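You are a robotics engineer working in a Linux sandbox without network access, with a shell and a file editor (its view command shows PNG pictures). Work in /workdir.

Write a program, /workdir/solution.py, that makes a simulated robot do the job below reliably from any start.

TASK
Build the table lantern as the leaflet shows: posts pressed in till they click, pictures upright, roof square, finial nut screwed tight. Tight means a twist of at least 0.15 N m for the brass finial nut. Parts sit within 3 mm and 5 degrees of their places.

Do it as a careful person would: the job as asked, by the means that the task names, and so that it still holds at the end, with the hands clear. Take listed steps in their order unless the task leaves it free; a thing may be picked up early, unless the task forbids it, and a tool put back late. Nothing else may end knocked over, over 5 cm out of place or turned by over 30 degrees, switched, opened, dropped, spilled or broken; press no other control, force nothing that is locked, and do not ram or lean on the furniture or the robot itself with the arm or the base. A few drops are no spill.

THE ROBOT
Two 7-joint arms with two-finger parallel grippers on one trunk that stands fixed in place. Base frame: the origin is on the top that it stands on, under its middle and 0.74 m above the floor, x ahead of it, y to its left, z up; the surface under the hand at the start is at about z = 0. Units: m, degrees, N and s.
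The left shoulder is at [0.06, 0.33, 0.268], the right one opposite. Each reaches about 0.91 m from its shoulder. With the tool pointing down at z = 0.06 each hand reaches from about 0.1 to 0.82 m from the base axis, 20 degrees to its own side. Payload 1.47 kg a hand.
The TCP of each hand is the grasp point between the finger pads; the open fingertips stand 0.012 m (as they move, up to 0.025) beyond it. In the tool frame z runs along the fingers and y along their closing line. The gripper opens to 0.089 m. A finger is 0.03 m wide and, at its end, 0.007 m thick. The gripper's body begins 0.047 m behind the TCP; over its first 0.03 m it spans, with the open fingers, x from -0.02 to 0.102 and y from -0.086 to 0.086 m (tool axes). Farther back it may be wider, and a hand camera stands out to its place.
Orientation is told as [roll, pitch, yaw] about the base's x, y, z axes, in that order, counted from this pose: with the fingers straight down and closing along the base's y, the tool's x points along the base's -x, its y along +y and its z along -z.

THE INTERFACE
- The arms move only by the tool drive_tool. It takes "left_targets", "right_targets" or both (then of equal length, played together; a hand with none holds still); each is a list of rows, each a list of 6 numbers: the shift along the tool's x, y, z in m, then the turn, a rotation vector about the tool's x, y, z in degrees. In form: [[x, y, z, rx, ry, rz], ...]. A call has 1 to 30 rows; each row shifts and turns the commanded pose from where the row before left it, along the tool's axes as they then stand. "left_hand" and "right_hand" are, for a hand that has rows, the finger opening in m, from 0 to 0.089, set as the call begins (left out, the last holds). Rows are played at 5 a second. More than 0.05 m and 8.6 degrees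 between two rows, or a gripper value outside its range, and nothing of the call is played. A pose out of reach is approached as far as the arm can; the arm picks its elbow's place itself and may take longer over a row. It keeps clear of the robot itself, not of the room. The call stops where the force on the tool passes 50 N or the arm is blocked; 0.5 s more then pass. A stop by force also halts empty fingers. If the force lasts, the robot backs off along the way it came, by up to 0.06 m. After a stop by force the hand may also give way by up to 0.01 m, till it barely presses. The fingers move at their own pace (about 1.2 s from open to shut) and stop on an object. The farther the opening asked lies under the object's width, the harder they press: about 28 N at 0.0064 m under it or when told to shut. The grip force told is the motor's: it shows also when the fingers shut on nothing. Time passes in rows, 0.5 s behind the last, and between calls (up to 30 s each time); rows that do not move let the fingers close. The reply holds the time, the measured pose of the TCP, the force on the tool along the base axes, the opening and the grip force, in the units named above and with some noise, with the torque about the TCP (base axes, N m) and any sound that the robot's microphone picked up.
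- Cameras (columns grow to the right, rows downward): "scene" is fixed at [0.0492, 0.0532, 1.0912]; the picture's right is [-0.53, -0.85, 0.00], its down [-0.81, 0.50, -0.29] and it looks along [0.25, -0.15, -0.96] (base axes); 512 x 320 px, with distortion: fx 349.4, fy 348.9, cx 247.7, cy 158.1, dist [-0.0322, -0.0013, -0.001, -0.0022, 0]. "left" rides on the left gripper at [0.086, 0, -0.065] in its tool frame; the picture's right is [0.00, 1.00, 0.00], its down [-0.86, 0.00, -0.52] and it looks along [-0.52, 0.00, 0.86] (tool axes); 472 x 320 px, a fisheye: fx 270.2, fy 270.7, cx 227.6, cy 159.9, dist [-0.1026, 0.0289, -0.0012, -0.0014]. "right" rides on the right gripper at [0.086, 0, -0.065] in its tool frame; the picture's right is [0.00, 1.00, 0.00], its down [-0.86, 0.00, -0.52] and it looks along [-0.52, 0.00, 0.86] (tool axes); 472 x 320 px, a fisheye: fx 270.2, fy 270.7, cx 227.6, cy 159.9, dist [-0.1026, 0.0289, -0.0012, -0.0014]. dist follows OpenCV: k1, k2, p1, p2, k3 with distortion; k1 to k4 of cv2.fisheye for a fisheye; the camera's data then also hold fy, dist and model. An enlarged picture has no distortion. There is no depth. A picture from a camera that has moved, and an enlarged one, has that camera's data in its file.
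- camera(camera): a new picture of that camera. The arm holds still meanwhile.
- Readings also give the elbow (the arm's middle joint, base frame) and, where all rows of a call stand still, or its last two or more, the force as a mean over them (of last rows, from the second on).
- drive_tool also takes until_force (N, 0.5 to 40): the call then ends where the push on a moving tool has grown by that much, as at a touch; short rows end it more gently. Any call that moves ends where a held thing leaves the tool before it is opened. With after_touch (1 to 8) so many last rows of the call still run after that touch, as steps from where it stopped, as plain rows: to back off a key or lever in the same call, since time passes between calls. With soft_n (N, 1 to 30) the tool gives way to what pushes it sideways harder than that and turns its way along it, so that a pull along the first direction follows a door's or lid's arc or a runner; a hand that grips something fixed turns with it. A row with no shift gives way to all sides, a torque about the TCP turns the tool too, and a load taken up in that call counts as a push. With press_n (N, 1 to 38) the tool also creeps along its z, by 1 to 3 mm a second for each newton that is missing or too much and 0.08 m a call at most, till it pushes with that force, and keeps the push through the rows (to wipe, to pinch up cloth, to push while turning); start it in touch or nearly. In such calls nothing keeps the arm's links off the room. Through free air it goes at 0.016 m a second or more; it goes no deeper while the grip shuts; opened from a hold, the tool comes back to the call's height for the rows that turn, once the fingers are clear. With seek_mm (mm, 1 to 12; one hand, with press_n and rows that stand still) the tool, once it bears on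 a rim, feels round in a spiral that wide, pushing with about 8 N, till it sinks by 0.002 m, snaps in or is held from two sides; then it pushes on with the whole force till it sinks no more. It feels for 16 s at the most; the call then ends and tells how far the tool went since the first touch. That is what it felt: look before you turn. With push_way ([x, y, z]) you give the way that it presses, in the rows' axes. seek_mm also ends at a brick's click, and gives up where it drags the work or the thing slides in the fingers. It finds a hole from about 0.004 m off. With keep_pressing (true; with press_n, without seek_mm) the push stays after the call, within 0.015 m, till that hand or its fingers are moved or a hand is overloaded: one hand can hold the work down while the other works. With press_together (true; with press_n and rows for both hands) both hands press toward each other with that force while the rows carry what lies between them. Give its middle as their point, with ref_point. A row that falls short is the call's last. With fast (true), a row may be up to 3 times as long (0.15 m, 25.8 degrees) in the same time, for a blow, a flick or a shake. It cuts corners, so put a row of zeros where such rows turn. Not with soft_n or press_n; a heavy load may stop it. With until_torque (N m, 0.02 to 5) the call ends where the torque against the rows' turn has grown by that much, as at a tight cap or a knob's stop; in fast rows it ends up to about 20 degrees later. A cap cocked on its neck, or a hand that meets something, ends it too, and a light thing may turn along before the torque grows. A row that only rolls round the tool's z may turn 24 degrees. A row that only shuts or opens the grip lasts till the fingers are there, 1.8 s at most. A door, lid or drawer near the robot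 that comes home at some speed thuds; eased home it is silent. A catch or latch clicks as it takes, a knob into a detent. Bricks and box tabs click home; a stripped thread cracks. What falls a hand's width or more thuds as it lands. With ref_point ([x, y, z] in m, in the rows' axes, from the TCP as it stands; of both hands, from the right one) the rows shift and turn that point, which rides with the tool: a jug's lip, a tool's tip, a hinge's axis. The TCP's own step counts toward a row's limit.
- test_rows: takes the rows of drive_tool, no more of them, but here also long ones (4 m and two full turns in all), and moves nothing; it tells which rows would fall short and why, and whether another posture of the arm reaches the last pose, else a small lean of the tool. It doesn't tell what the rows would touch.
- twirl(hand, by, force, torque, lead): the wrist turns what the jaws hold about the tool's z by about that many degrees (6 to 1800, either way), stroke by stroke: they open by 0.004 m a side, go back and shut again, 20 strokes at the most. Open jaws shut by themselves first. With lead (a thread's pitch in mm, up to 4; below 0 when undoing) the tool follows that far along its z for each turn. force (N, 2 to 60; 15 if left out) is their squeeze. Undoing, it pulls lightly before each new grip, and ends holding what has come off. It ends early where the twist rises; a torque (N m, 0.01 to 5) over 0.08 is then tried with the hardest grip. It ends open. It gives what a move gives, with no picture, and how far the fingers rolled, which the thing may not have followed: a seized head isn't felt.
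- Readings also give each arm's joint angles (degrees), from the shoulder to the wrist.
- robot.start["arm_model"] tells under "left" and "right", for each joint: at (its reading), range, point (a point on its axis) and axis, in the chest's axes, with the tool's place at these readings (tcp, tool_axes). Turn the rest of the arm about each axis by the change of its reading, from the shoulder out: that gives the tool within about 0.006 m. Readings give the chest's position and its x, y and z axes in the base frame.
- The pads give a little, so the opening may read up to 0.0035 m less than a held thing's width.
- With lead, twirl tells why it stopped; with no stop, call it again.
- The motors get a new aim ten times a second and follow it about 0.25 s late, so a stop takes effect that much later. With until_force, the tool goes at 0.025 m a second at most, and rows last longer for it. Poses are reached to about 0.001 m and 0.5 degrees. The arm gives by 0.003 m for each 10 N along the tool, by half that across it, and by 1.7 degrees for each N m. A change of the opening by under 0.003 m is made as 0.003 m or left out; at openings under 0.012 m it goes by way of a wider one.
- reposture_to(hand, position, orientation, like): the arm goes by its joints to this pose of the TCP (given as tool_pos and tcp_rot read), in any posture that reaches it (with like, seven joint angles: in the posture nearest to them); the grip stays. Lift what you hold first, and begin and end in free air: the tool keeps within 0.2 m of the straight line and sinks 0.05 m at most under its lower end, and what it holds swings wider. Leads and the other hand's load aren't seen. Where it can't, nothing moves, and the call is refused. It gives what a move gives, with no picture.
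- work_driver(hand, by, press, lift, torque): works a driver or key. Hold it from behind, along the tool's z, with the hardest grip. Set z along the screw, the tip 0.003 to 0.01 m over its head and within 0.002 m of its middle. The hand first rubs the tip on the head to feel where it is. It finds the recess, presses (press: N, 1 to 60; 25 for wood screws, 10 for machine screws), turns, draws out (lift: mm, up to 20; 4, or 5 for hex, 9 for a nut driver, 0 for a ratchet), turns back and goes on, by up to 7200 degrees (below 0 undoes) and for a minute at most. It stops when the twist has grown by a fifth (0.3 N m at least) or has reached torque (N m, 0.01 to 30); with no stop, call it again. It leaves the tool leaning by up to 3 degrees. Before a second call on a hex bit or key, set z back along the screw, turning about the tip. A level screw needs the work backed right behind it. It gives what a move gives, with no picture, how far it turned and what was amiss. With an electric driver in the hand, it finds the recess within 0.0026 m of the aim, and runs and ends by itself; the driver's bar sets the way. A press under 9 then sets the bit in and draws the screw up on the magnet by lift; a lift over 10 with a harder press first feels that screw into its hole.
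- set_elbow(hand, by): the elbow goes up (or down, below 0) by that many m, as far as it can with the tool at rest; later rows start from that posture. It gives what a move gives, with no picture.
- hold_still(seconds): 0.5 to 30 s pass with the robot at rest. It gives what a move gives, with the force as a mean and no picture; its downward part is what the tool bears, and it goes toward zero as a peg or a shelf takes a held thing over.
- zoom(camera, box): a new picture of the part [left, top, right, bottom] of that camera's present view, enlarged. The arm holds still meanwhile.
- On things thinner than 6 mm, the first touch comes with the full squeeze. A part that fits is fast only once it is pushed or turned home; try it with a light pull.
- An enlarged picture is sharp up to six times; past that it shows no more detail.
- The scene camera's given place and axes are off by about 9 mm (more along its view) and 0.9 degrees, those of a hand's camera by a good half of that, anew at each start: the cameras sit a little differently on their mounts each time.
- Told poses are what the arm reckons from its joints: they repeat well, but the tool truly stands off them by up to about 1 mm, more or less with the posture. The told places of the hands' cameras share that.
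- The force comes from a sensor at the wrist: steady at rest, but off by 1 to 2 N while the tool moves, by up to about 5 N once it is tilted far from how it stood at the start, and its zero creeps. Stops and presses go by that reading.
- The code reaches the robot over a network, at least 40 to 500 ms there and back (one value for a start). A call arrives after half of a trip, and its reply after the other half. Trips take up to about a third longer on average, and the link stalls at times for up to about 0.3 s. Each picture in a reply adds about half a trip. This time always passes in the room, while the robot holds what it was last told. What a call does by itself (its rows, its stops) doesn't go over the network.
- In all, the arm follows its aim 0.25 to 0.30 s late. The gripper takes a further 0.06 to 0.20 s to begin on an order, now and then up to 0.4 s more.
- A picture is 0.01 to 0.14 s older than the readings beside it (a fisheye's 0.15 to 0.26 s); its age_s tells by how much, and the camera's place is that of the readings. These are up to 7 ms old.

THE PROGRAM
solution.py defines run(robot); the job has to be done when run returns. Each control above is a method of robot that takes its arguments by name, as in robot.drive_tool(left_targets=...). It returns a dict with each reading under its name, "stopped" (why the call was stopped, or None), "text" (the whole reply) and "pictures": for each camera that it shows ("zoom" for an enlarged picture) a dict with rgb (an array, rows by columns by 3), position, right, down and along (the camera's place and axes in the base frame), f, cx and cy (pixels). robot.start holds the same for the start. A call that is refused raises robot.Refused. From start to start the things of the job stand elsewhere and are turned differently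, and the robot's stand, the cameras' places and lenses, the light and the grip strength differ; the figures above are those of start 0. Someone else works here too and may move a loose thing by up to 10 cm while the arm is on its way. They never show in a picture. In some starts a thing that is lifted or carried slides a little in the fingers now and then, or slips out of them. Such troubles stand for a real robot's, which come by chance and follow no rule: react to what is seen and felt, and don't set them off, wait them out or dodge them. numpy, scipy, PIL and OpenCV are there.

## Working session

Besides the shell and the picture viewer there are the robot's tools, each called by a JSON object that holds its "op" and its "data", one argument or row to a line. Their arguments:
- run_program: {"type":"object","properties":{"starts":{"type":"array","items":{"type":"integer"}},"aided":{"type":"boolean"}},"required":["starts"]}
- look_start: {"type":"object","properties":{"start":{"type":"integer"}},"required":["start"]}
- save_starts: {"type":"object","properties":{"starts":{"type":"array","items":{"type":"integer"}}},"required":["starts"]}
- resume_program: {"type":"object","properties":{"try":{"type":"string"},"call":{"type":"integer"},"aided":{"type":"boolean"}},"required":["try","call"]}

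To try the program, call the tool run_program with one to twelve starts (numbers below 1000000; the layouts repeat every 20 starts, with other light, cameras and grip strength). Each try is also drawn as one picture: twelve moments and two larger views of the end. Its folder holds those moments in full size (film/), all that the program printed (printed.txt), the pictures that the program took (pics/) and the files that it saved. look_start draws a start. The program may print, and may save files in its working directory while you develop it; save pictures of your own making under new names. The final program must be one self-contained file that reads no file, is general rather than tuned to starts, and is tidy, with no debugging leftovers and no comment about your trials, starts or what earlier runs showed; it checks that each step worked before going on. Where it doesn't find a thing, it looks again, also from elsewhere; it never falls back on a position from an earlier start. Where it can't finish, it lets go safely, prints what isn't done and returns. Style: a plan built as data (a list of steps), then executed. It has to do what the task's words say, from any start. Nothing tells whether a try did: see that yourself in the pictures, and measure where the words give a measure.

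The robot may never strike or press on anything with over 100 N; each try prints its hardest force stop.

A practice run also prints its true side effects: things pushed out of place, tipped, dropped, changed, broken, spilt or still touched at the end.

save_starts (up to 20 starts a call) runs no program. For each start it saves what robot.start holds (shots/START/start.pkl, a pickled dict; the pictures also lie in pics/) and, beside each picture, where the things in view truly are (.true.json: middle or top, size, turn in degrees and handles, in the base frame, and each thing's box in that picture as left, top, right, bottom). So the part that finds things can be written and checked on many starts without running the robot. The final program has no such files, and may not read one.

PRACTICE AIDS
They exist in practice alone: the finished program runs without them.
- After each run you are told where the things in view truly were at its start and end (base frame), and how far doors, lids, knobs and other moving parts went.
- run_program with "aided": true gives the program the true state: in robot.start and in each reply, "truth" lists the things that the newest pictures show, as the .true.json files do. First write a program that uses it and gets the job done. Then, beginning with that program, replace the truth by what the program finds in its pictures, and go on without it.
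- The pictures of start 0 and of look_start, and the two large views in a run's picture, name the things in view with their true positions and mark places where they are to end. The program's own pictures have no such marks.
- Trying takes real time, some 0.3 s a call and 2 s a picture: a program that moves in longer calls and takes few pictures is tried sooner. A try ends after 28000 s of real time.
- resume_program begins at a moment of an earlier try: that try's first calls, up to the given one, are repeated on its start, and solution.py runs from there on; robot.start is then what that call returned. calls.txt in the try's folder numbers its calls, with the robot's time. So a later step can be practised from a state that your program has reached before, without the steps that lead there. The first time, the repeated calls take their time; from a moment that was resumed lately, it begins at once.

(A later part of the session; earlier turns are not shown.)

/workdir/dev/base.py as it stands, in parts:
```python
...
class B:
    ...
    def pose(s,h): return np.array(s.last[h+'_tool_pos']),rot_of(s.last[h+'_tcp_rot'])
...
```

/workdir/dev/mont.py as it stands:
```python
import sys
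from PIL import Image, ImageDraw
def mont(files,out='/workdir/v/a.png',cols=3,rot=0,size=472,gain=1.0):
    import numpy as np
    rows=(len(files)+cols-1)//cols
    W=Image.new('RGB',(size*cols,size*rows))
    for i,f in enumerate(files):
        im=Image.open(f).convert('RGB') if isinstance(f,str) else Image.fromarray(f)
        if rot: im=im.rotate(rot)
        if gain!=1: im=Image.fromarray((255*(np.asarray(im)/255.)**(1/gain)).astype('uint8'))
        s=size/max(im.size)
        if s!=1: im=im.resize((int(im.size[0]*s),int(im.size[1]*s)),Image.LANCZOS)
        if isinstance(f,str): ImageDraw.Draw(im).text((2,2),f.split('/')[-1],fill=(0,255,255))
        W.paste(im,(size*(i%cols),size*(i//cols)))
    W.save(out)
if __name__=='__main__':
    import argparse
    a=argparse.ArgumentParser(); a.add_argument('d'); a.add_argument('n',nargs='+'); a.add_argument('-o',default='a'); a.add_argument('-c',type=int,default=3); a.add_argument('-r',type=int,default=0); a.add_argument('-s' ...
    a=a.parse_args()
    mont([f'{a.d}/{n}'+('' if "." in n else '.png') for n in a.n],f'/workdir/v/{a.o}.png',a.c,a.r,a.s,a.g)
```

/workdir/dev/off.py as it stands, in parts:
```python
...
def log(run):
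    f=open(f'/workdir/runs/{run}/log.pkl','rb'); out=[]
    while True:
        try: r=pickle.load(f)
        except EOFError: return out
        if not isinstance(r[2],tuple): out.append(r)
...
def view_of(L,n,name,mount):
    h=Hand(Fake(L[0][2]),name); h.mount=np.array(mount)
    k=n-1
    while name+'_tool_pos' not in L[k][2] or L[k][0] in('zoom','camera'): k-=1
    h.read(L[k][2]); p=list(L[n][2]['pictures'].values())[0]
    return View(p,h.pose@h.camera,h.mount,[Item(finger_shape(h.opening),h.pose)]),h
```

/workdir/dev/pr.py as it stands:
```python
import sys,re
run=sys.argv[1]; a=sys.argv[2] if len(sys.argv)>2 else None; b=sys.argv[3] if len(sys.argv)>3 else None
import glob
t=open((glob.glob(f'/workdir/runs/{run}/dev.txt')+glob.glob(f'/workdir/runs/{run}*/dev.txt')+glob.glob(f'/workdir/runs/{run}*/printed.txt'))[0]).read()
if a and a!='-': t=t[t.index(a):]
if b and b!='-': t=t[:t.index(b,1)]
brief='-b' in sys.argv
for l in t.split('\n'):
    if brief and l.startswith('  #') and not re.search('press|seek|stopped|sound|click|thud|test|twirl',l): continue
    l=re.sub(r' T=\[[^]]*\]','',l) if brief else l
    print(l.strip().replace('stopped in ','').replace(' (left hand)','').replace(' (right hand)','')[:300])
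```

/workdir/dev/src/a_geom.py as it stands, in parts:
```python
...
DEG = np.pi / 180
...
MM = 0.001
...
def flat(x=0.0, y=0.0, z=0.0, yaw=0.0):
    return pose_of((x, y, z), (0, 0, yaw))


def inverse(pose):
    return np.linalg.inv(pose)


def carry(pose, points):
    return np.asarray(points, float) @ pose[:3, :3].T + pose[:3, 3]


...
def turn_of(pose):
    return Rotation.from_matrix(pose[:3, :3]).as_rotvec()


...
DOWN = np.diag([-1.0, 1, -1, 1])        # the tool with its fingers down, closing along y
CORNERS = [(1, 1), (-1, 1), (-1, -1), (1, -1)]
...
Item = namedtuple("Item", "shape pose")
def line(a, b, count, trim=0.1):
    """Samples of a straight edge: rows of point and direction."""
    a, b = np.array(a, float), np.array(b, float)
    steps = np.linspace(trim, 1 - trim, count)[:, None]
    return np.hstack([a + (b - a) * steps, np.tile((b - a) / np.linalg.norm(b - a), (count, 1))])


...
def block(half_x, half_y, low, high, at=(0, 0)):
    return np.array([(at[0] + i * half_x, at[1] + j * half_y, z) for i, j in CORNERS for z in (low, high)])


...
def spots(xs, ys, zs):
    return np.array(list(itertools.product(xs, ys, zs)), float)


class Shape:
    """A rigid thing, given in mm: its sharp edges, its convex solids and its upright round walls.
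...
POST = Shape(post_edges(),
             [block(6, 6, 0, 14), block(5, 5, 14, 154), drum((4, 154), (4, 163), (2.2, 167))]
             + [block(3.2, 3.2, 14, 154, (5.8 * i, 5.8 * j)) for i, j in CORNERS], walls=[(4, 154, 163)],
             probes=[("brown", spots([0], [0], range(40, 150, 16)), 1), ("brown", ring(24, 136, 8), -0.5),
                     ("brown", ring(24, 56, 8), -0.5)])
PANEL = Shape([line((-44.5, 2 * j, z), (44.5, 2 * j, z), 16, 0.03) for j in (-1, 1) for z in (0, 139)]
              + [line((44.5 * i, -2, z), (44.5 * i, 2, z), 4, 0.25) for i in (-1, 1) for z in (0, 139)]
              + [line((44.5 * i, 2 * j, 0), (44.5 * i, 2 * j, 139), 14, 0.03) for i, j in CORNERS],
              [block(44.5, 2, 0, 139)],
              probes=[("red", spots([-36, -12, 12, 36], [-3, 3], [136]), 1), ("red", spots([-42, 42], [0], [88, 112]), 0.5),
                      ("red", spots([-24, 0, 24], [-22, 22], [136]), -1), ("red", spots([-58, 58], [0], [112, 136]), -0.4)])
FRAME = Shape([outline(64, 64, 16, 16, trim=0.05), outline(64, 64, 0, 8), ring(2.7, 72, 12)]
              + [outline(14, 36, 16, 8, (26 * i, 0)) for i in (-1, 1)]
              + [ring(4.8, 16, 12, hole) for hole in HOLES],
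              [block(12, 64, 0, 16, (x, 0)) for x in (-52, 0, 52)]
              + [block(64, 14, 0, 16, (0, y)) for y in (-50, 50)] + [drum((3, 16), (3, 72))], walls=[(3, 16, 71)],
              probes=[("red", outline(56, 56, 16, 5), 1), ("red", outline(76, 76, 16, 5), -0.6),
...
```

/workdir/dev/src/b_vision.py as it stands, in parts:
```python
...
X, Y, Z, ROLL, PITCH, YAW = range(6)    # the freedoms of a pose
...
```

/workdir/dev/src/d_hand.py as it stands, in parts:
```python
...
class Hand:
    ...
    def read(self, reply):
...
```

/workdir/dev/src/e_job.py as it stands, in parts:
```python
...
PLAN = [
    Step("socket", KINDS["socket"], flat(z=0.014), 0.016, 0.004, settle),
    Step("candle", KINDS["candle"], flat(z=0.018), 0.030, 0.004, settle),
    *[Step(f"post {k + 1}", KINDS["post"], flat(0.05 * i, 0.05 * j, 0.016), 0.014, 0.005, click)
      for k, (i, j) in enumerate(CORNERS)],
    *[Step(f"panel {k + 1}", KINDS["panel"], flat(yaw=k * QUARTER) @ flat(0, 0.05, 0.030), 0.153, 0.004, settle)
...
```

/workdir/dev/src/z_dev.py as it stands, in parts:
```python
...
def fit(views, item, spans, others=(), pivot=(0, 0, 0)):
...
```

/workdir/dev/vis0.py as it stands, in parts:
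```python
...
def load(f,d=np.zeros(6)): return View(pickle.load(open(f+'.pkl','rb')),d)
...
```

```bash
cd /workdir; python3 dev/pr.py 019_start14 "STEP panel 2" "STEP top" | cut -c1-200 | sed 's/ J=[^ ]*//; s/ T=[^ ]*//'; python3 dev/pr.py 019_start14 "STEP post 1" "STEP post 2" | cut -c1-200 | sed 's/ J=[^ ]*//; s/ T=[^ ]*//' | tail -12
```

```text
STEP panel 2
chose right [414.5 -205.2 133.0 | [1.8 0. ] yaw -109.4] polar [  0.38 128.81] room 32.3
#152 298s drive r9 right_hand=0.024 p=[414.3,-204.9,220.6] r=[2.2,-0.2,-109.5] F=[0.3,0.0,-0.3] o=23.9 g=0.0
fit 153 PANEL [417.2 -207.3 6.0 | [-1.9  0. ] yaw 71.0] d=[-1.   0.9  0. ] [-0.1  0.   0.5] score 1.00 n 68
#154 300s drive r3  p=[413.4,-206.5,179.5] r=[2.0,-0.3,-109.0] F=[0.2,0.1,-0.5] o=23.9 g=0.1
#155 302s drive r3 until_force=6 p=[413.4,-206.2,133.3] r=[2.1,-0.2,-109.0] F=[0.2,0.0,-0.2] o=23.9 g=0.0
#156 304s drive r2 right_hand=0.0 p=[413.3,-206.2,133.3] r=[2.1,-0.2,-109.0] F=[0.2,0.0,-0.2] o=3.6 g=25.4
#157 306s drive r4  p=[413.2,-206.1,163.4] r=[2.1,-0.2,-109.0] F=[0.1,0.1,-0.4] o=3.6 g=25.4
#158 310s drive r19  p=[452.4,-56.0,345.6] r=[-0.4,-0.1,178.5] F=[0.2,-0.2,-0.5] o=3.6 g=25.6
fit 159 PANE [449.3 -54.2 199.0 | [-0.4 -1.3] yaw 178.5] d=[  0.4  -0.7 -11.3] [-0.  -1.2  0. ] score 0.73 n 64
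in hand moved [-3.2  0.  19.3] [0. 0. 0.]
fit 160 BASE+SOCK+CAND+POST+PANE [452.6 -4.9 0.0 | [0. 0.] yaw 88.4] d=[0.8 0.7 0. ] [ 0.  0. -0.] score 0.81 n 293
#161 312s drive r2  p=[455.0,-55.3,335.9] r=[0.1,0.0,178.6] F=[0.2,-0.1,-0.6] o=3.6 g=24.8
#162 314s drive r30 until_force=4 p=[454.3,-54.8,308.5] r=[0.1,0.0,178.6] F=[0.0,-0.1,0.1] o=3.6 g=25.4 row 8: FORCE
touch [0.1 -0.1 131.9 | [-0.1  0. ] yaw 0.2]
#163 315s drive r28 until_force=9 p=[453.9,-54.2,306.8] r=[-0.1,-0.1,178.6] F=[-0.8,0.7,0.7] o=3.6 g=25.8 row 3: FORCE
touch [-0.6 1.0 130.2 | [0.1 0.1] yaw 0.2]
#164 316s drive r2  p=[455.3,-55.4,309.2] r=[0.1,-0.2,178.6] F=[-0.9,0.1,-0.3] o=3.6 g=25.5
#165 318s drive r29 until_force=4 p=[455.1,-55.5,309.4] r=[0.1,0.0,178.5] F=[-0.4,-0.3,0.4] o=3.6 g=25.6 row 2: FORCE
touch [0.9 -0.8 132.8 | [-0.1  0. ] yaw 0.1]
#166 319s drive r29 until_force=9 p=[454.7,-54.8,296.7] r=[0.1,-0.2,178.6] F=[-0.7,0.1,1.0] o=3.6 g=24.9 row 5: FORCE
touch [-0.0 -0.1 120.1 | [-0.1  0.2] yaw 0.2]
#167 320s drive r2  p=[453.8,-54.6,300.0] r=[-0.2,0.2,178.5] F=[0.3,0.0,-0.4] o=3.6 g=25.5
#168 324s drive r27 until_force=4 p=[452.3,-54.8,242.7] r=[0.0,-0.2,178.6] F=[-2.0,-0.5,-1.3] o=3.6 g=25.5 row 13: FORCE
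touch [-2.4 0.1 66.1 | [-0.   0.2] yaw 0.2]
#169 327s drive r15 until_force=9 p=[452.8,-54.6,170.8] r=[0.0,0.2,178.6] F=[-5.6,-2.5,2.7] o=3.6 g=25.2
touch [-0.9 0.3 -5.8 | [-0.  -0.2] yaw 0.2]
#170 330s drive r2 right_hand=0.024 p=[451.8,-54.5,170.0] r=[0.1,0.5,178.6] F=[0.3,-0.1,-0.2] o=23.9 g=0.0
#171 331s drive r6  p=[454.0,-54.6,262.1] r=[-0.2,-0.1,178.6] F=[0.1,-0.1,-0.2] o=23.9 g=0.0
fit 172 PANEL [450.7 -55.9 30.0 | [0. 0.] yaw -0.8] d=[-0.5 -1.1  0. ] [0.  0.  0.7] score 0.78 n 59
=== state s8 at call 172
STEP panel 3
chose right [285.8 -159.8 132.9 | [-2.4 -0. ] yaw -109.4] polar [  0.28 146.43] room 6.9
#174 335s drive r13 right_hand=0.024 p=[286.6,-159.9,221.2] r=[-2.5,-0.2,-109.4] F=[0.1,-0.4,-0.2] o=23.9 g=0.0
fit 175 PANEL [282.3 -160.5 5.9 | [ 1.2 -0. ] yaw 71.5] d=[-1.8  0.7 -0. ] [-1.2 -0.   1. ] score 0.97 n 72
#176 337s drive r3  p=[284.9,-161.3,180.9] r=[-1.2,0.0,-108.4] F=[0.3,0.0,-0.1] o=23.9 g=0.1
#177 339s drive r3 until_force=6 p=[284.8,-160.6,133.2] r=[-1.3,0.0,-108.4] F=[0.2,0.0,0.0] o=23.9 g=0.1
#178 341s drive r2 right_hand=0.0 p=[284.6,-160.6,133.1] r=[-1.4,0.0,-108.4] F=[-0.9,0.0,-0.2] o=3.6 g=25.5
#179 342s drive r4  p=[284.8,-160.6,164.3] r=[-1.2,0.1,-108.4] F=[0.2,-0.1,-0.6] o=3.6 g=25.4
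#180 346s drive r16  p=[503.5,-6.0,345.4] r=[-0.1,0.2,-91.7] F=[0.2,-0.2,-0.4] o=3.6 g=25.0
fit 181 PANE [502.1 -6.1 217.4 | [-0.1  0.5] yaw -91.7] d=[ 0.5 -1.2  7.1] [ 0.   0.3 -0. ] score 0.89 n 63
in hand moved [0.2 0.  0.9] [ 0.  0. -0.]
fit 182 BASE+SOCK+CAND+POST+PANE [453.1 -5.9 0.0 | [0. 0.] yaw 88.7] d=[-1.  -0.5  0. ] [0.  0.  0.3] score 0.83 n 332
#183 349s drive r3  p=[503.4,-7.4,317.8] r=[0.0,0.2,-91.3] F=[0.4,-0.2,-0.6] o=3.6 g=25.6
#184 356s drive r30 until_force=4 p=[503.2,-7.2,171.0] r=[-0.1,0.2,-91.2] F=[0.2,-0.1,-0.4] o=3.6 g=25.7
#185 357s drive r4 until_force=4 p=[503.4,-6.4,156.5] r=[-0.1,0.1,-91.2] F=[0.1,-0.4,0.6] o=3.6 g=25.5 row 4: FORCE
touch [0.3 -0.0 -1.5 | [ 0.1 -0.1] yaw 0.1]
#186 359s drive r2 right_hand=0.024 p=[503.6,-7.4,156.6] r=[-0.1,0.1,-91.2] F=[0.0,-0.3,-0.4] o=23.9 g=0.1
#187 360s drive r6  p=[503.5,-7.0,249.0] r=[-0.1,0.1,-91.3] F=[0.2,0.0,-0.4] o=23.9 g=0.1
fit 188 PANEL [502.5 -8.7 30.0 | [0. 0.] yaw 88.9] d=[-1.6  0.6  0. ] [0.  0.  0.2] score 0.83 n 46
=== state s9 at call 188
STEP panel 4
chose right [324.0 -173.3 133.0 | [ 0.7 -0. ] yaw -109.4] polar [  0.31 140.1 ] room 21.5
#190 364s drive r10 right_hand=0.024 p=[323.1,-173.5,220.0] r=[0.6,0.0,-109.4] F=[0.3,-0.2,-0.2] o=23.9 g=0.1
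fit 191 PANEL [326.2 -175.8 6.1 | [-1.9  0. ] yaw 70.8] d=[-1.6  1.5  0. ] [-1.1  0.   0.2] score 0.93 n 72
#192 365s drive r3  p=[322.7,-174.2,180.0] r=[2.1,-0.4,-109.4] F=[0.2,-0.3,-0.2] o=23.9 g=0.0
#193 368s drive r3 until_force=6 p=[322.6,-173.9,133.0] r=[2.1,-0.3,-109.4] F=[0.2,-0.2,-0.3] o=23.9 g=0.0
#194 370s drive r2 right_hand=0.0 p=[322.9,-174.1,132.9] r=[2.1,-0.1,-109.3] F=[0.9,-0.3,-0.1] o=3.6 g=25.4
#195 371s drive r4  p=[322.9,-174.7,162.9] r=[2.0,0.0,-109.4] F=[0.0,-0.1,-0.6] o=3.6 g=24.9
#196 376s drive r19  p=[455.0,44.0,345.0] r=[0.0,-0.1,178.7] F=[0.2,-0.3,-0.6] o=3.6 g=25.3
fit 197 PANE [451.7 44.7 203.5 | [ 0.  -1.1] yaw 178.7] d=[ 0.4 -0.6 -6.6] [ 0. -1. -0.] score 0.83 n 64
in hand moved [-2.5  0.  14.6] [ 0.  0. -0.]
fit 198 BASE+SOCK+CAND+POST+PANE [453.7 -5.9 0.0 | [0. 0.] yaw 88.6] d=[-0.  -0.6  0. ] [ 0.   0.  -0.2] score 0.72 n 368
#199 378s drive r2  p=[457.9,43.7,330.5] r=[0.0,-0.2,178.7] F=[0.2,-0.1,-0.5] o=3.6 g=25.3
#200 380s drive r30 until_force=4 p=[457.4,44.0,294.9] r=[-0.1,-0.8,178.4] F=[-1.0,-0.2,-0.4] o=3.6 g=25.6 row 9: FORCE
touch [-2.6 0.3 123.5 | [0.1 0.8] yaw -0.2]
#201 386s drive r27 until_force=9 p=[455.8,44.9,163.1] r=[0.0,0.0,178.7] F=[-6.6,-1.0,2.1] o=3.6 g=25.5
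touch [-2.2 0.9 -8.4 | [-0.  0.] yaw 0.1]
#202 389s drive r2 right_hand=0.024 p=[454.5,44.7,162.7] r=[-0.1,0.2,178.6] F=[0.2,-0.1,-0.5] o=23.9 g=0.1
#203 390s drive r6  p=[458.1,43.9,255.3] r=[-0.1,0.2,178.6] F=[0.3,-0.2,-0.6] o=23.9 g=0.0
fit 204 PANEL [454.7 45.6 30.0 | [0. 0.] yaw -1.3] d=[-0.3  1.5  0. ] [0.  0.  0.1] score 0.98 n 43
=== state s10 at call 204

#77 164s drive l3  p=[403.7,45.4,170.0] r=[0.0,0.2,88.3] F=[-0.1,0.1,0.3] o=18.1 g=27.9
#78 166s drive l8 until_force=4 p=[404.2,45.6,160.6] r=[0.0,0.2,88.3] F=[0.0,-0.1,0.2] o=18.1 g=27.8 row 5: FORCE
touch [0.4 0.4 10.9 | [-0.  -0.2] yaw -0.0]
#79 167s drive l5 until_force=9 p=[404.4,45.1,150.4] r=[0.0,0.3,88.2] F=[-0.9,-0.3,1.9] o=18.1 g=27.7 row 5: FORCE
touch [1.2 0.6 0.7 | [-0.  -0.3] yaw -0.1]
#80 171s drive l21 until_force=19 p=[403.5,44.0,136.4] r=[-0.3,0.8,88.3] F=[-3.8,2.6,3.4] o=18.1 g=27.8 heard: snap / row 13: FORCE
touch [3.5 0.5 -13.3 | [ 0.3 -0.8] yaw -0.0]
#81 173s drive l2 left_hand=0.04 p=[403.5,44.0,136.6] r=[-0.3,0.8,88.3] F=[0.1,-0.1,1.0] o=40.5 g=0.0
#82 175s drive l7  p=[403.9,45.4,249.4] r=[-0.2,0.3,88.3] F=[0.0,-0.2,0.5] o=40.5 g=0.0
fit 83 POST [404.3 46.6 16.0 | [0. 0.] yaw -91.7] d=[-0.6  0.4 -0. ] [ 0.   0.  -0.1] score 0.82 n 107
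=== state s3 at call 83
```

```bash
cd /workdir; python3 dev/mont.py runs/019_start14/fits 159.jpg 197.jpg 181.jpg 172.jpg -c 2 -s 700
```

```text
(no output)
```

View /workdir/v/a.png

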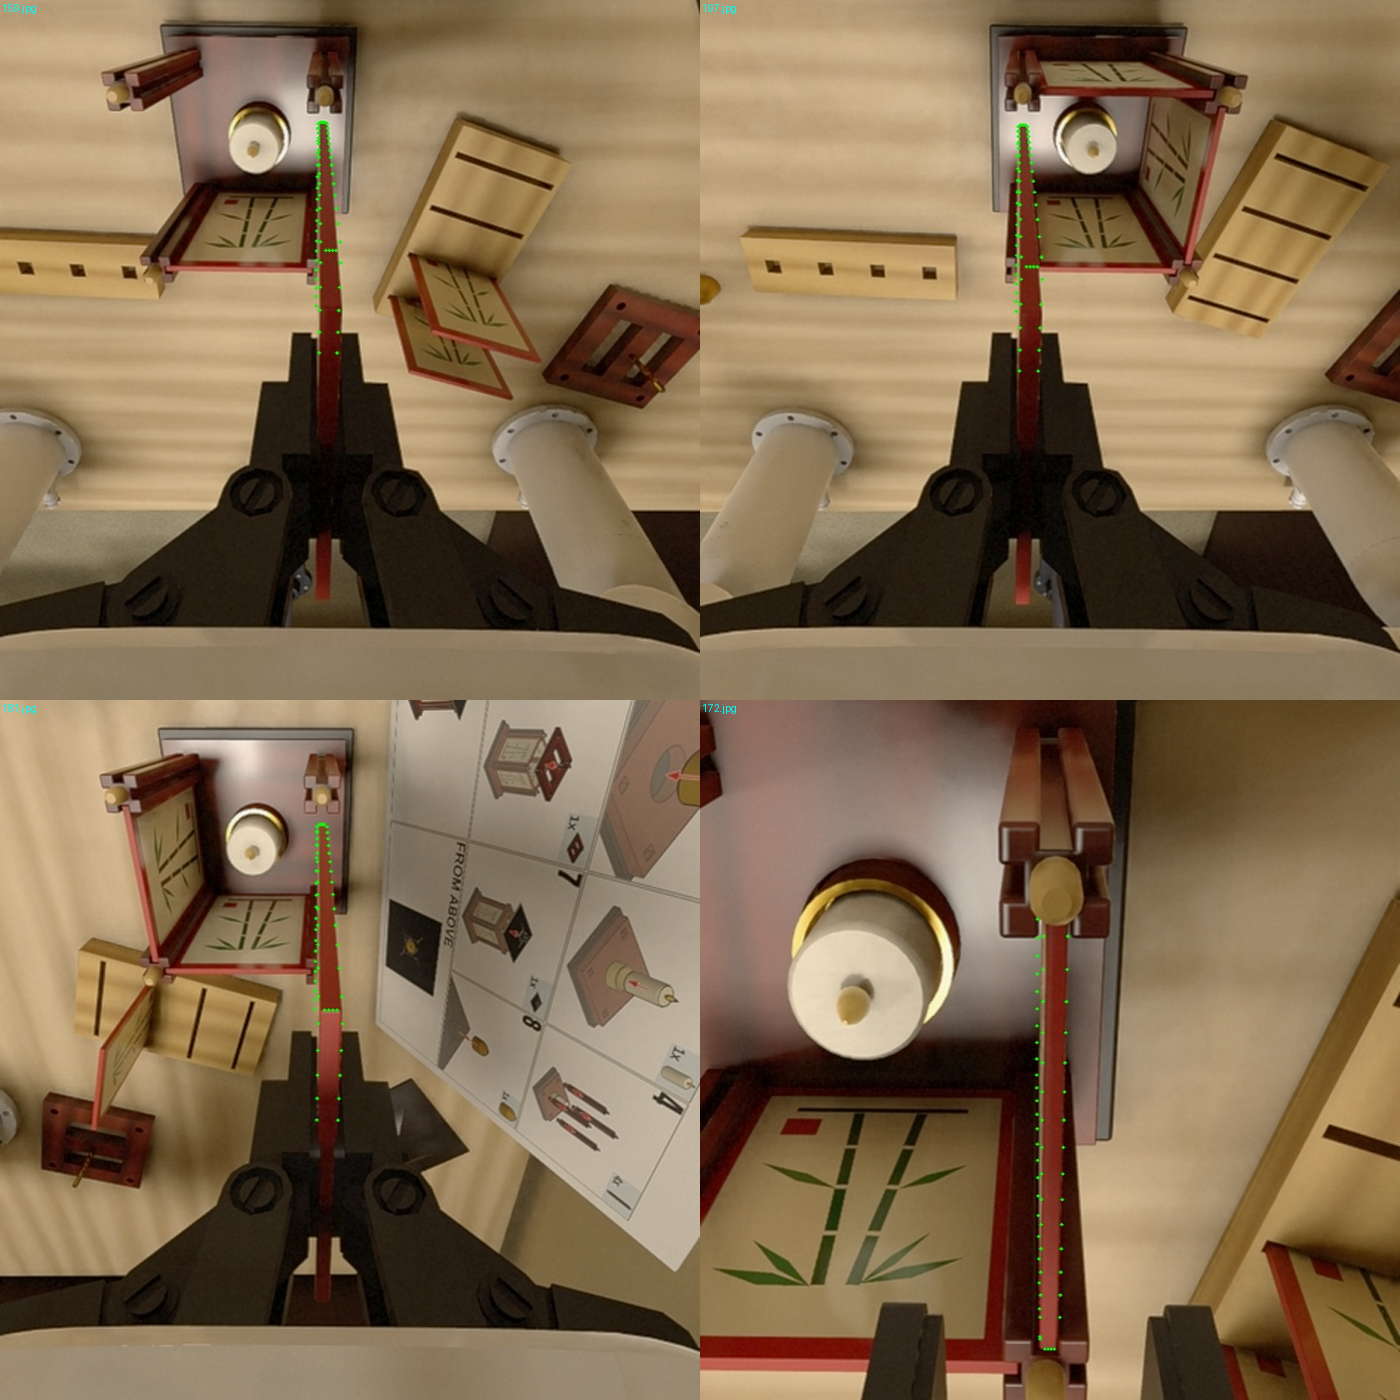

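```bash
cd /workdir; cat > dev/inhand.py <<'E'
"""cases of in-hand pictures and close looks from logged runs"""
exec(open('/workdir/dev/off.py').read())
import re
def cases(pats):
    for pat in pats:
      for d in sorted(glob.glob(f'/workdir/runs/{pat}')):
        run=d.split('/')[-1]; L=log(run); t=open(d+'/dev.txt').read()
        st=pickle.load(open(sorted(glob.glob(d+'/states/s*.pkl'),key=os.path.getmtime)[-1],'rb')); mounts=dict(zip(('right','left'),(h['mount'] for h in st['hands'])))
        for blk in t.split('STEP ')[1:]:
            name=blk.split('\n')[0]; step=next(s for s in PLAN if s.name==name); lines=blk.split('\n')
            k=next((i for i,l in enumerate(lines) if 'in hand moved' in l),None)
            if k is None: continue
            n=int(lines[k-1].split()[1]); h=L[n][1]['camera']; view,hand=view_of(L,n,h,mounts[h])
            yaw=float(re.search(r'yaw (\S+)\]',lines[k-1])[1])
            zs=[float(re.search(r'p=\[.*?,.*?,(.*?)\]',lines[i-1])[1]) for i,l in enumerate(lines) if 'touch [' in l]
            if step.kind.shape is POST: zs=zs[:-1]
            yield run,step,view,hand,(zs[-1]-(step.seat[2,3]+step.kind.grip)*1e3 if zs else None),lines[k].strip(),n,L
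E
cat > dev/t15.py <<'E'
exec(open('/workdir/dev/inhand.py').read())
def panel(th,n):
    return Shape([line((-44.5, th * j, z), (44.5, th * j, z), 16, 0.03) for j in (-1, 1) for z in (0, 139)]
              + [line((44.5 * i, -th, z), (44.5 * i, th, z), n, 0.3) for i in (-1, 1) for z in (0, 139)]
              + [line((44.5 * i, th * j, 0), (44.5 * i, th * j, 139), 14, 0.03) for i, j in CORNERS],[block(44.5, th, 0, 139)])
ims=[]
for run,step,view,hand,true,old,n,L in cases(['019_*']):
    if step.kind.shape is not PANEL: continue
    start=hand.pose@DOWN@flat(z=-step.kind.grip); out=[]; view.in_front=[]
    for sh,spans in [(panel(1.8,12),{Y:1.5*MM,Z:.015}),(panel(1.8,12),{X:.4*MM,Y:1.5*MM,Z:.015,PITCH:2*DEG}),(panel(1.8,12),{X:3*MM,Y:1.5*MM,Z:.015,PITCH:2*DEG})]:
        f=fit([view],Item(sh,start@flat(z=-.008)),spans,(),(0,0,.127)); d=inverse(start)@f.pose
        out.append(f"x{(carry(d,(0,0,.127))[0])*1e3:5.1f} z{-d[2,3]*1e3:5.1f} p{turn_of(d)[1]/DEG:5.1f} s{f.score:.2f}")
    print(run[4:],step.name,f'true {true:.1f} |',' | '.join(out),'|',old[14:34])
E
OMP_NUM_THREADS=1 python3 dev/t15.py
```

```text
start1 panel 1 true 6.1 | x  0.0 z  5.9 p  0.0 s0.81 | x -0.2 z  4.9 p  1.3 s0.88 | x  1.3 z  6.3 p  0.3 s0.90 | [0.1 0.  5.8] [ 0.  
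start1 panel 2 true -1.8 | x  0.0 z -0.7 p -0.0 s0.82 | x  0.2 z -0.1 p  0.2 s0.94 | x  0.3 z  0.1 p  0.3 s0.93 | [0.1 0.  0.1] [ 0.  
start1 panel 3 true 0.3 | x -0.0 z -0.3 p  0.0 s0.77 | x  0.5 z -0.2 p  0.1 s0.87 | x  0.5 z -0.2 p  0.1 s0.87 | [-0.   0.   0.2] [ 0
start1 panel 4 true -0.4 | x -0.0 z -0.1 p -0.0 s0.95 | x -0.4 z -0.4 p -0.1 s0.96 | x -0.4 z -0.4 p -0.1 s0.96 | [-0.2  0.   0.9] [0.
start14 panel 1 true -0.1 | x -0.0 z -0.6 p  0.0 s0.88 | x -0.3 z -1.0 p -0.0 s0.87 | x -0.3 z -1.0 p -0.0 s0.85 | [0.4 0.  1.4] [-0. -
start14 panel 2 true 13.8 | x  0.0 z -0.2 p  0.0 s0.66 | x -0.9 z -0.7 p  0.1 s0.85 | x -1.0 z -0.8 p  0.1 s0.85 | [-3.2  0.  19.3] [0.
start14 panel 3 true -0.5 | x -0.0 z -1.1 p  0.0 s0.89 | x  0.0 z -1.1 p -0.1 s0.89 | x  3.9 z  6.0 p  1.1 s0.80 | [0.2 0.  0.9] [ 0.  
start14 panel 4 true 6.1 | x  0.0 z -1.4 p  0.0 s0.79 | x -0.4 z -1.6 p -0.0 s0.78 | x  3.1 z  3.2 p  1.2 s0.83 | [-2.5  0.  14.6] [ 0
start19 panel 1 true 0.6 | x  0.0 z  0.4 p  0.0 s0.90 | x  0.2 z  0.5 p -0.1 s0.86 | x  0.2 z  0.5 p -0.1 s0.81 | [-0.1  0.  -0.8] [ 0
start19 panel 2 true -0.3 | x -0.0 z -0.5 p  0.0 s0.88 | x  0.4 z -0.3 p -0.1 s0.89 | x  0.4 z -0.3 p -0.1 s0.89 | [-0.2  0.  -0.3] [ 0
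start19 panel 3 true -0.3 | x -0.0 z -0.6 p -0.0 s0.78 | x -0.1 z -0.4 p -0.3 s0.88 | x -0.1 z -0.4 p -0.3 s0.94 | [-0.5  0.  -0.3] [0.
start19 panel 4 true 0.1 | x  0.0 z  0.2 p -0.0 s0.93 | x  0.2 z  0.5 p  0.1 s0.93 | x  0.1 z  0.4 p  0.2 s0.90 | [0.2 0.  0.6] [ 0. -
start5 panel 1 true -0.2 | x  0.0 z -0.9 p -0.0 s0.90 | x  0.1 z -0.8 p -0.3 s0.90 | x  0.1 z -0.8 p -0.3 s0.92 | [-0.4  0.   0.2] [0.
start5 panel 2 true -0.6 | x -0.0 z -1.0 p  0.0 s0.82 | x  0.4 z -0.8 p -0.4 s0.94 | x  0.4 z -0.8 p -0.4 s0.95 | [-0.9  0.  -0.1] [ 0
start5 panel 3 true -0.6 | x -0.0 z  0.5 p -0.0 s0.80 | x -1.1 z -1.1 p -0.0 s0.89 | x -1.2 z -1.1 p -0.0 s0.98 | [ 0.6  0.  -0.5] [ 0
start5 panel 4 true 0.2 | x -0.0 z -0.1 p  0.0 s0.97 | x  0.0 z -0.1 p -0.0 s0.97 | x -0.1 z -0.1 p  0.0 s0.96 | [-0.   0.   0.6] [0.
start8 panel 1 true -0.1 | x  0.0 z  5.3 p  0.0 s0.52 | x -0.4 z  5.3 p -0.2 s0.55 | x -5.5 z  2.2 p  1.1 s0.63 | [ 3.7  0.  22.6] [ 0
```

```bash
cd /workdir; python3 - <<'E'
p='dev/src/a_geom.py'; s=open(p).read()
a=s.index('PANEL = Shape('); b=s.index('              probes=[("red", spots([-36')
s=s[:a]+'''PANEL = Shape([line((-44.5, 1.8 * j, z), (44.5, 1.8 * j, z), 16, 0.03) for j in (-1, 1) for z in (0, 139)]
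              + [line((44.5 * i, -1.8, z), (44.5 * i, 1.8, z), 12, 0.3) for i in (-1, 1) for z in (0, 139)]
              + [line((44.5 * i, 1.8 * j, 0), (44.5 * i, 1.8 * j, 139), 14, 0.03) for i, j in CORNERS],
              [block(44.5, 1.8, 0, 139)],
'''+s[b:]
open(p,'w').write(s)
E
cat > dev/t15.py <<'E'
exec(open('/workdir/dev/inhand.py').read())
for run,step,view,hand,true,old,n,L in cases(sys.argv[1:]):
    k=step.kind
    if k.shape in (FRAME,): continue
    start=hand.pose@DOWN@flat(z=-k.grip); out=[]
    if k.shape is PANEL: view.in_front=[]
    p=start@flat(z=-.008)
    for spans in [{Y:1.5*MM,Z:.015},{X:1.5*MM,Y:.5*MM,Z:1.5*MM,**({PITCH:.7*DEG} if k.shape in(POST,PANEL) else {})}]:
        f=fit([view],Item(k.shape,p),spans,(),(0,0,k.grip)); d=inverse(start)@f.pose; p=f.pose
        out.append(f"x{(carry(d,(0,0,k.grip))[0])*1e3:5.1f} foot{d[0,3]*1e3:5.1f} y{d[1,3]*1e3:5.1f} z{-d[2,3]*1e3:5.1f} s{f.score:.2f}")
    print(f'{step.name[:7]:7} {run[9:]:2} {hand.name[0]} true {true:5.1f} |',' | '.join(out),'|',old[14:30])
E
OMP_NUM_THREADS=1 python3 dev/t15.py '019_*' | sort -s -k1,1
```

```text
candle  1  r true   0.9 | x  0.0 foot  0.0 y -1.3 z  0.5 s0.94 | x  0.4 foot  0.4 y -1.3 z  0.9 s0.84 | [-0.7  0.   1.3]
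candle  14 l true   0.6 | x  0.0 foot  0.0 y -0.9 z  0.7 s0.89 | x  0.4 foot  0.4 y -0.9 z  1.1 s0.82 | [-0.8  0.   1.4]
candle  17 r true   1.5 | x  0.0 foot  0.0 y -1.1 z  1.3 s0.90 | x  0.1 foot  0.1 y -1.1 z  1.5 s0.81 | [-0.8  0.   1.1]
candle  19 r true   0.9 | x  0.0 foot  0.0 y -0.9 z  1.0 s0.86 | x  0.4 foot  0.4 y -0.9 z  1.4 s0.83 | [-0.8  0.   1.4]
candle  5  l true   2.4 | x -0.0 foot -0.0 y -0.9 z  0.8 s0.63 | x  1.7 foot  1.7 y -1.0 z  2.5 s0.86 | [-0.9  0.   1.2]
candle  8  r true   1.3 | x  0.0 foot  0.0 y -0.3 z  0.7 s0.94 | x  0.5 foot  0.5 y -0.3 z  1.1 s0.87 | [-0.8  0.   0.8]
finial  1  r true   6.1 | x -0.0 foot -0.0 y -1.1 z  0.6 s0.76 | x -0.7 foot -0.7 y -1.2 z -0.3 s0.80 | [ 0.6  0.  -0.6]
finial  14 l true   4.9 | x -0.0 foot -0.0 y -0.3 z  0.0 s0.49 | x -1.5 foot -1.5 y -0.8 z -1.6 s0.83 | [ 0.8  0.  -0.5]
finial  19 r true   5.7 | x -0.0 foot -0.0 y -0.9 z -0.6 s0.73 | x -0.4 foot -0.4 y -0.9 z -0.9 s0.73 | [ 0.3  0.  -0.4]
finial  5  l true   6.0 | x  0.0 foot  0.0 y -0.9 z -1.7 s0.80 | x  0.8 foot  0.8 y -0.8 z -0.9 s0.78 | [ 0.6  0.  -0.6]
panel 1 1  r true   6.1 | x  0.0 foot  0.0 y -1.2 z  5.9 s0.81 | x  1.3 foot  0.6 y -1.2 z  6.3 s0.90 | [0.1 0.  5.8] [ 
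panel 2 1  r true  -1.8 | x  0.0 foot  0.0 y -1.2 z -0.7 s0.82 | x  0.3 foot -0.3 y -1.2 z -0.0 s0.92 | [0.1 0.  0.1] [ 
panel 3 1  r true   0.3 | x -0.0 foot -0.0 y -1.3 z -0.3 s0.77 | x  0.5 foot  0.3 y -1.3 z -0.2 s0.90 | [-0.   0.   0.2]
panel 4 1  r true  -0.4 | x -0.0 foot -0.0 y -1.3 z -0.1 s0.95 | x -0.4 foot -0.3 y -1.3 z -0.4 s0.96 | [-0.2  0.   0.9]
panel 1 14 r true  -0.1 | x -0.0 foot -0.0 y -1.1 z -0.6 s0.88 | x -0.3 foot -0.2 y -1.1 z -1.0 s0.89 | [0.4 0.  1.4] [-
panel 2 14 r true  13.8 | x  0.0 foot  0.0 y -1.1 z -0.2 s0.66 | x -1.1 foot -1.4 y -1.1 z -0.8 s0.85 | [-3.2  0.  19.3]
panel 3 14 r true  -0.5 | x -0.0 foot -0.0 y -1.1 z -1.1 s0.89 | x  0.0 foot  0.2 y -1.2 z -1.1 s0.88 | [0.2 0.  0.9] [ 
panel 4 14 r true   6.1 | x  0.0 foot  0.0 y -1.1 z -1.4 s0.79 | x -0.4 foot -0.3 y -1.1 z -1.6 s0.77 | [-2.5  0.  14.6]
panel 1 19 r true   0.6 | x  0.0 foot  0.0 y -0.7 z  0.4 s0.90 | x  0.1 foot  0.4 y -0.6 z  0.5 s0.81 | [-0.1  0.  -0.8]
panel 2 19 r true  -0.3 | x -0.0 foot -0.0 y -1.0 z -0.5 s0.88 | x  0.4 foot  0.6 y -1.0 z -0.3 s0.88 | [-0.2  0.  -0.3]
panel 3 19 r true  -0.3 | x -0.0 foot  0.0 y -1.0 z -0.6 s0.78 | x -0.1 foot  0.6 y -1.1 z -0.4 s0.88 | [-0.5  0.  -0.3]
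panel 4 19 r true   0.1 | x  0.0 foot  0.0 y -0.9 z  0.2 s0.93 | x  0.1 foot -0.2 y -0.8 z  0.4 s0.94 | [0.2 0.  0.6] [ 
panel 1 5  r true  -0.2 | x  0.0 foot  0.0 y -0.5 z -0.9 s0.90 | x  0.1 foot  0.7 y -0.7 z -0.8 s0.94 | [-0.4  0.   0.2]
panel 2 5  r true  -0.6 | x -0.0 foot -0.0 y -0.7 z -1.0 s0.82 | x  0.4 foot  1.3 y -0.8 z -0.8 s0.95 | [-0.9  0.  -0.1]
panel 3 5  r true  -0.6 | x -0.0 foot -0.0 y -0.9 z  0.5 s0.80 | x -1.2 foot -1.2 y -0.8 z -1.2 s0.93 | [ 0.6  0.  -0.5]
panel 4 5  r true   0.2 | x -0.0 foot -0.0 y -0.8 z -0.1 s0.97 | x -0.1 foot -0.1 y -0.8 z -0.1 s0.97 | [-0.   0.   0.6]
panel 1 8  r true  -0.1 | x  0.0 foot  0.0 y -0.2 z  5.3 s0.52 | x -1.7 foot -3.3 y -0.4 z  4.1 s0.53 | [ 3.7  0.  22.6]
post 1  1  r true   2.5 | x  0.0 foot  0.0 y -1.3 z  1.4 s0.96 | x  1.3 foot  0.1 y -1.3 z  2.2 s0.98 | [0. 0. 2.] [ 0. 
post 2  1  r true   3.8 | x  0.0 foot  0.0 y -1.2 z  1.5 s0.85 | x -1.5 foot  0.1 y -1.1 z -0.5 s0.86 | [0.  0.  2.4] [ 
post 3  1  r true   1.1 | x -0.0 foot -0.0 y -1.3 z -3.9 s0.69 | x  1.5 foot  0.2 y -1.3 z -3.6 s0.73 | [-1.6  0.   0.4]
post 4  1  r true   2.5 | x  0.0 foot  0.0 y -1.3 z  0.9 s0.81 | x  1.1 foot -0.5 y -1.3 z  1.5 s0.88 | [0.8 0.  2.7] [ 
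post 1  14 l true   0.4 | x  0.0 foot  0.0 y -0.7 z -1.9 s0.91 | x  1.8 foot  0.4 y -0.7 z -0.4 s0.98 | [0.2 0.  0.4] [0
post 2  14 l true   0.9 | x -0.0 foot -0.0 y -0.8 z -1.8 s0.87 | x -0.9 foot  0.3 y -0.9 z -1.5 s0.92 | [-0.9  0.   0.2]
post 3  14 l true   1.0 | x -0.0 foot -0.0 y -0.6 z -0.8 s0.80 | x  1.3 foot  0.3 y -0.5 z  0.1 s0.78 | [0.7 0.  0.3] [0
post 4  14 l true   1.1 | x  0.0 foot  0.0 y -0.9 z -0.5 s0.84 | x  1.0 foot  1.2 y -0.8 z  0.1 s0.92 | [-1.8  0.   1.1]
post 1  17 r true   1.3 | x -0.0 foot -0.0 y -1.3 z -0.4 s0.62 | x  1.7 foot  0.4 y -1.3 z  0.3 s0.77 | [-0.1  0.   0.6]
post 2  17 r true   2.0 | x -0.0 foot -0.0 y -1.4 z -0.1 s0.61 | x  0.2 foot  0.2 y -1.0 z  0.3 s0.50 | [0.  0.  0.3] [ 
post 3  17 r true   0.4 | x  0.0 foot  0.0 y -1.4 z -1.7 s0.67 | x -2.1 foot -1.4 y -0.6 z -2.4 s0.68 | [0.6 0.  0.6] [ 
post 1  19 r true   1.4 | x  0.0 foot  0.0 y -1.1 z -0.1 s0.69 | x  0.6 foot  0.1 y -1.2 z  0.3 s0.72 | [-0.2  0.  -0.5]
post 2  19 r true   1.7 | x  0.0 foot  0.0 y -1.1 z -0.1 s0.74 | x  0.6 foot  0.6 y -1.1 z  0.2 s0.75 | [ 0.1  0.  -0.5]
post 3  19 l true   1.2 | x  0.0 foot  0.0 y -1.0 z -0.7 s0.85 | x -0.0 foot -0.2 y -1.0 z -0.1 s0.80 | [ 0.   0.  -0.5]
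post 4  19 l true   1.2 | x  0.0 foot  0.0 y -1.1 z -0.4 s0.83 | x -0.6 foot  0.8 y -1.1 z -1.1 s0.87 | [-1.2  0.   0.3]
post 1  5  r true   0.4 | x -0.0 foot -0.0 y -0.8 z -1.4 s0.75 | x  1.3 foot  0.3 y -0.8 z -0.5 s0.84 | [-0.1  0.   0.5]
post 2  5  r true   1.2 | x  0.0 foot  0.0 y -0.7 z -1.0 s0.82 | x -0.7 foot -0.3 y -0.7 z -1.8 s0.84 | [ 0.8  0.  -1.3]
post 3  5  r true   1.1 | x -0.0 foot -0.0 y -0.9 z -0.3 s0.73 | x -0.4 foot -0.1 y -0.9 z -0.6 s0.75 | [ 0.1  0.  -1.1]
post 4  5  r true   1.5 | x  0.0 foot  0.0 y -0.7 z  0.7 s0.87 | x -1.1 foot -0.9 y -0.6 z  0.0 s0.92 | [ 0.6  0.  -0.6]
post 1  8  r true   1.0 | x -0.0 foot  0.0 y -0.5 z -0.7 s0.89 | x  0.8 foot -0.2 y -0.5 z -0.2 s0.89 | [ 0.   0.  -0.7]
post 2  8  r true   0.7 | x -0.0 foot -0.0 y -0.4 z -1.7 s0.69 | x  0.8 foot  1.3 y -0.3 z -1.3 s0.79 | [ 0.2  0.  -2.1]
post 3  8  r true   2.2 | x  0.0 foot  0.0 y -0.5 z  0.0 s0.91 | x  0.4 foot  0.3 y -0.5 z  0.3 s0.91 | [ 0.2  0.  -0.6]
post 4  8  r true   2.6 | x  0.0 foot  0.0 y -0.3 z  0.1 s0.84 | x  1.1 foot  1.0 y -0.2 z  0.7 s0.89 | [-0.4  0.  -0.3]
roof    1  r true  -1.5 | x -0.0 foot  0.0 y -1.1 z -0.7 s0.84 | x -0.6 foot -0.6 y -1.1 z -0.9 s0.96 | [ 0.1  0.  -0.3]
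roof    14 r true  -0.2 | x -0.0 foot -0.0 y -0.7 z -1.0 s0.66 | x -1.0 foot -1.0 y -0.7 z -1.3 s0.89 | [ 1.2  0.  -1. ]
roof    19 r true   0.0 | x -0.0 foot -0.0 y -0.8 z  0.0 s0.84 | x -0.5 foot -0.5 y -0.7 z -0.1 s0.96 | [ 0.3  0.  -0.1]
roof    5  r true  -0.8 | x -0.0 foot -0.0 y -0.4 z -1.0 s0.96 | x -0.3 foot -0.3 y -0.3 z -1.1 s0.98 | [ 0.5  0.  -0.3]
socket  1  r true   0.3 | x  0.0 foot  0.0 y -1.1 z -0.1 s0.77 | x -0.3 foot -0.3 y -1.1 z -0.3 s0.84 | [ 0.1  0.  -0.7]
socket  14 r true  -0.2 | x -0.0 foot -0.0 y -1.5 z -0.4 s0.56 | x -1.0 foot -1.0 y -1.0 z -1.3 s0.90 | [ 0.8  0.  -1.5]
socket  17 r true   0.1 | x  0.0 foot  0.0 y -1.1 z -1.0 s0.83 | x -0.0 foot -0.0 y -1.1 z -1.0 s0.83 | [ 0.6  0.  -1.1]
socket  19 r true   0.0 | x  0.0 foot  0.0 y -0.8 z -0.7 s0.98 | x -0.2 foot -0.2 y -0.8 z -0.8 s0.97 | [ 0.2  0.  -0.7]
socket  5  r true  -0.1 | x -0.0 foot -0.0 y -0.4 z -0.5 s0.79 | x -0.5 foot -0.5 y -0.5 z -0.9 s0.85 | [ 0.3  0.  -0.8]
socket  8  r true   0.3 | x  0.0 foot  0.0 y -0.6 z -0.2 s0.67 | x -0.6 foot -0.6 y -0.4 z -0.7 s0.82 | [ 0.6  0.  -1. ]
```

```bash
cd /workdir; cat > dev/t16.py <<'E'
exec(open('/workdir/dev/inhand.py').read())
for d in sorted(glob.glob('/workdir/runs/'+sys.argv[1])):
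    run=d.split('/')[-1]; L=log(run); t=open(d+'/dev.txt').read(); E=[];F=[]
    for m in re.finditer(r'fit (\d+) (\S+) \[(\S+) (\S+) (\S+) \|.*score (\S+)',t):
        n=int(m[1])
        if L[n][0]!='zoom' or 'truth' not in L[n][2]: continue
        p=np.array([float(m[2]),float(m[3])])/1e3
        nm={'BASE':'lantern base','POST':'lantern post','SOCK':'brass candle socket','CAND':'battery candle','ROOF':'lantern roof','FRAM':'lantern top frame','NUT':'brass finial nut'}.get(m[2-0][:4] if False else m[2][:4]) if False else None
    for m in re.finditer(r'fit (\d+) (\S+) \[(\S+) (\S+) (\S+) \|',t):
        pass
E
cat > dev/t16.py <<'E'
exec(open('/workdir/dev/inhand.py').read())
for d in sorted(glob.glob('/workdir/runs/'+sys.argv[1])):
    run=d.split('/')[-1]; L=log(run); t=open(d+'/dev.txt').read(); E=[];F=[];R=[]
    for m in re.finditer(r'fit (\d+) (\S+) \[(\S+) (\S+) (\S+) \|[^\n]*\n(    in hand)?',t):
        n=int(m[1])
        if L[n][0]!='zoom' or m[2]=='BASE' and not E and n<45: continue
        p=np.array([float(m[3]),float(m[4])])/1e3
        nm={'BASE':'lantern base','POST':'lantern post','SOCK':'brass candle socket','CAND':'battery candle','ROOF':'lantern roof','FRAM':'lantern top frame','NUT':'brass finial nut','PANE':'painted panel'}[m[2][:4]]
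        c=[np.array(x['centre'][:2]) for x in L[n][2]['truth'] if x['name']==nm]
        if not c: continue
        c=min(c,key=lambda c:np.linalg.norm(c-p)); _,h=view_of(L,n,L[n][1]['camera'],np.zeros(6))
        if m[6]: F.append(((c-h.pose[:2,3])@h.pose[:2,:2]*1e3)) if nm!='painted panel' and nm!='lantern top frame' else 0
        elif nm=='lantern base': E.append((p-c)@h.pose[:2,:2]*1e3)
        elif nm!='painted panel': R.append((p-c)@h.pose[:2,:2]*1e3)
    f=lambda E:f"{np.round(np.mean(E,0),2)}±{np.round(np.std(E,0),2)} n{len(E)}"
    print(run,'lantern err',f(E),'part err',f(R),'true held rel TCP',f(F))
E
OMP_NUM_THREADS=1 python3 dev/t16.py '019_*'
```

```text
019_start1 lantern err [ 0.01 -1.31]±[0.58 0.82] n12 part err [-0.76 -1.54]±[0.4  0.54] n18 true held rel TCP [0.5  0.75]±[1.03 0.28] n8
019_start14 lantern err [-0.02  0.08]±[0.47 0.64] n12 part err [-0.16 -0.5 ]±[0.54 0.45] n18 true held rel TCP [ 0.35 -0.1 ]±[0.72 0.29] n8
019_start17 lantern err [ 0.06 -1.  ]±[0.12 0.25] n5 part err [ 0.   -0.85]±[0.29 0.29] n11 true held rel TCP [-0.77 -0.09]±[0.39 0.26] n5
019_start19 lantern err [ 0.52 -0.48]±[0.45 0.78] n12 part err [ 0.29 -0.59]±[0.27 0.37] n18 true held rel TCP [-0.12  0.18]±[0.44 0.35] n8
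019_start5 lantern err [ 0.25 -0.26]±[0.35 0.63] n12 part err [ 0.32 -0.2 ]±[0.47 0.39] n18 true held rel TCP [-0.61  0.01]±[0.36 0.18] n8
019_start8 lantern err [-0.18  0.03]±[0.47 0.34] n11 part err [-0.67 -0.55]±[0.25 0.39] n12 true held rel TCP [0.38 0.06]±[0.85 0.47] n6
```

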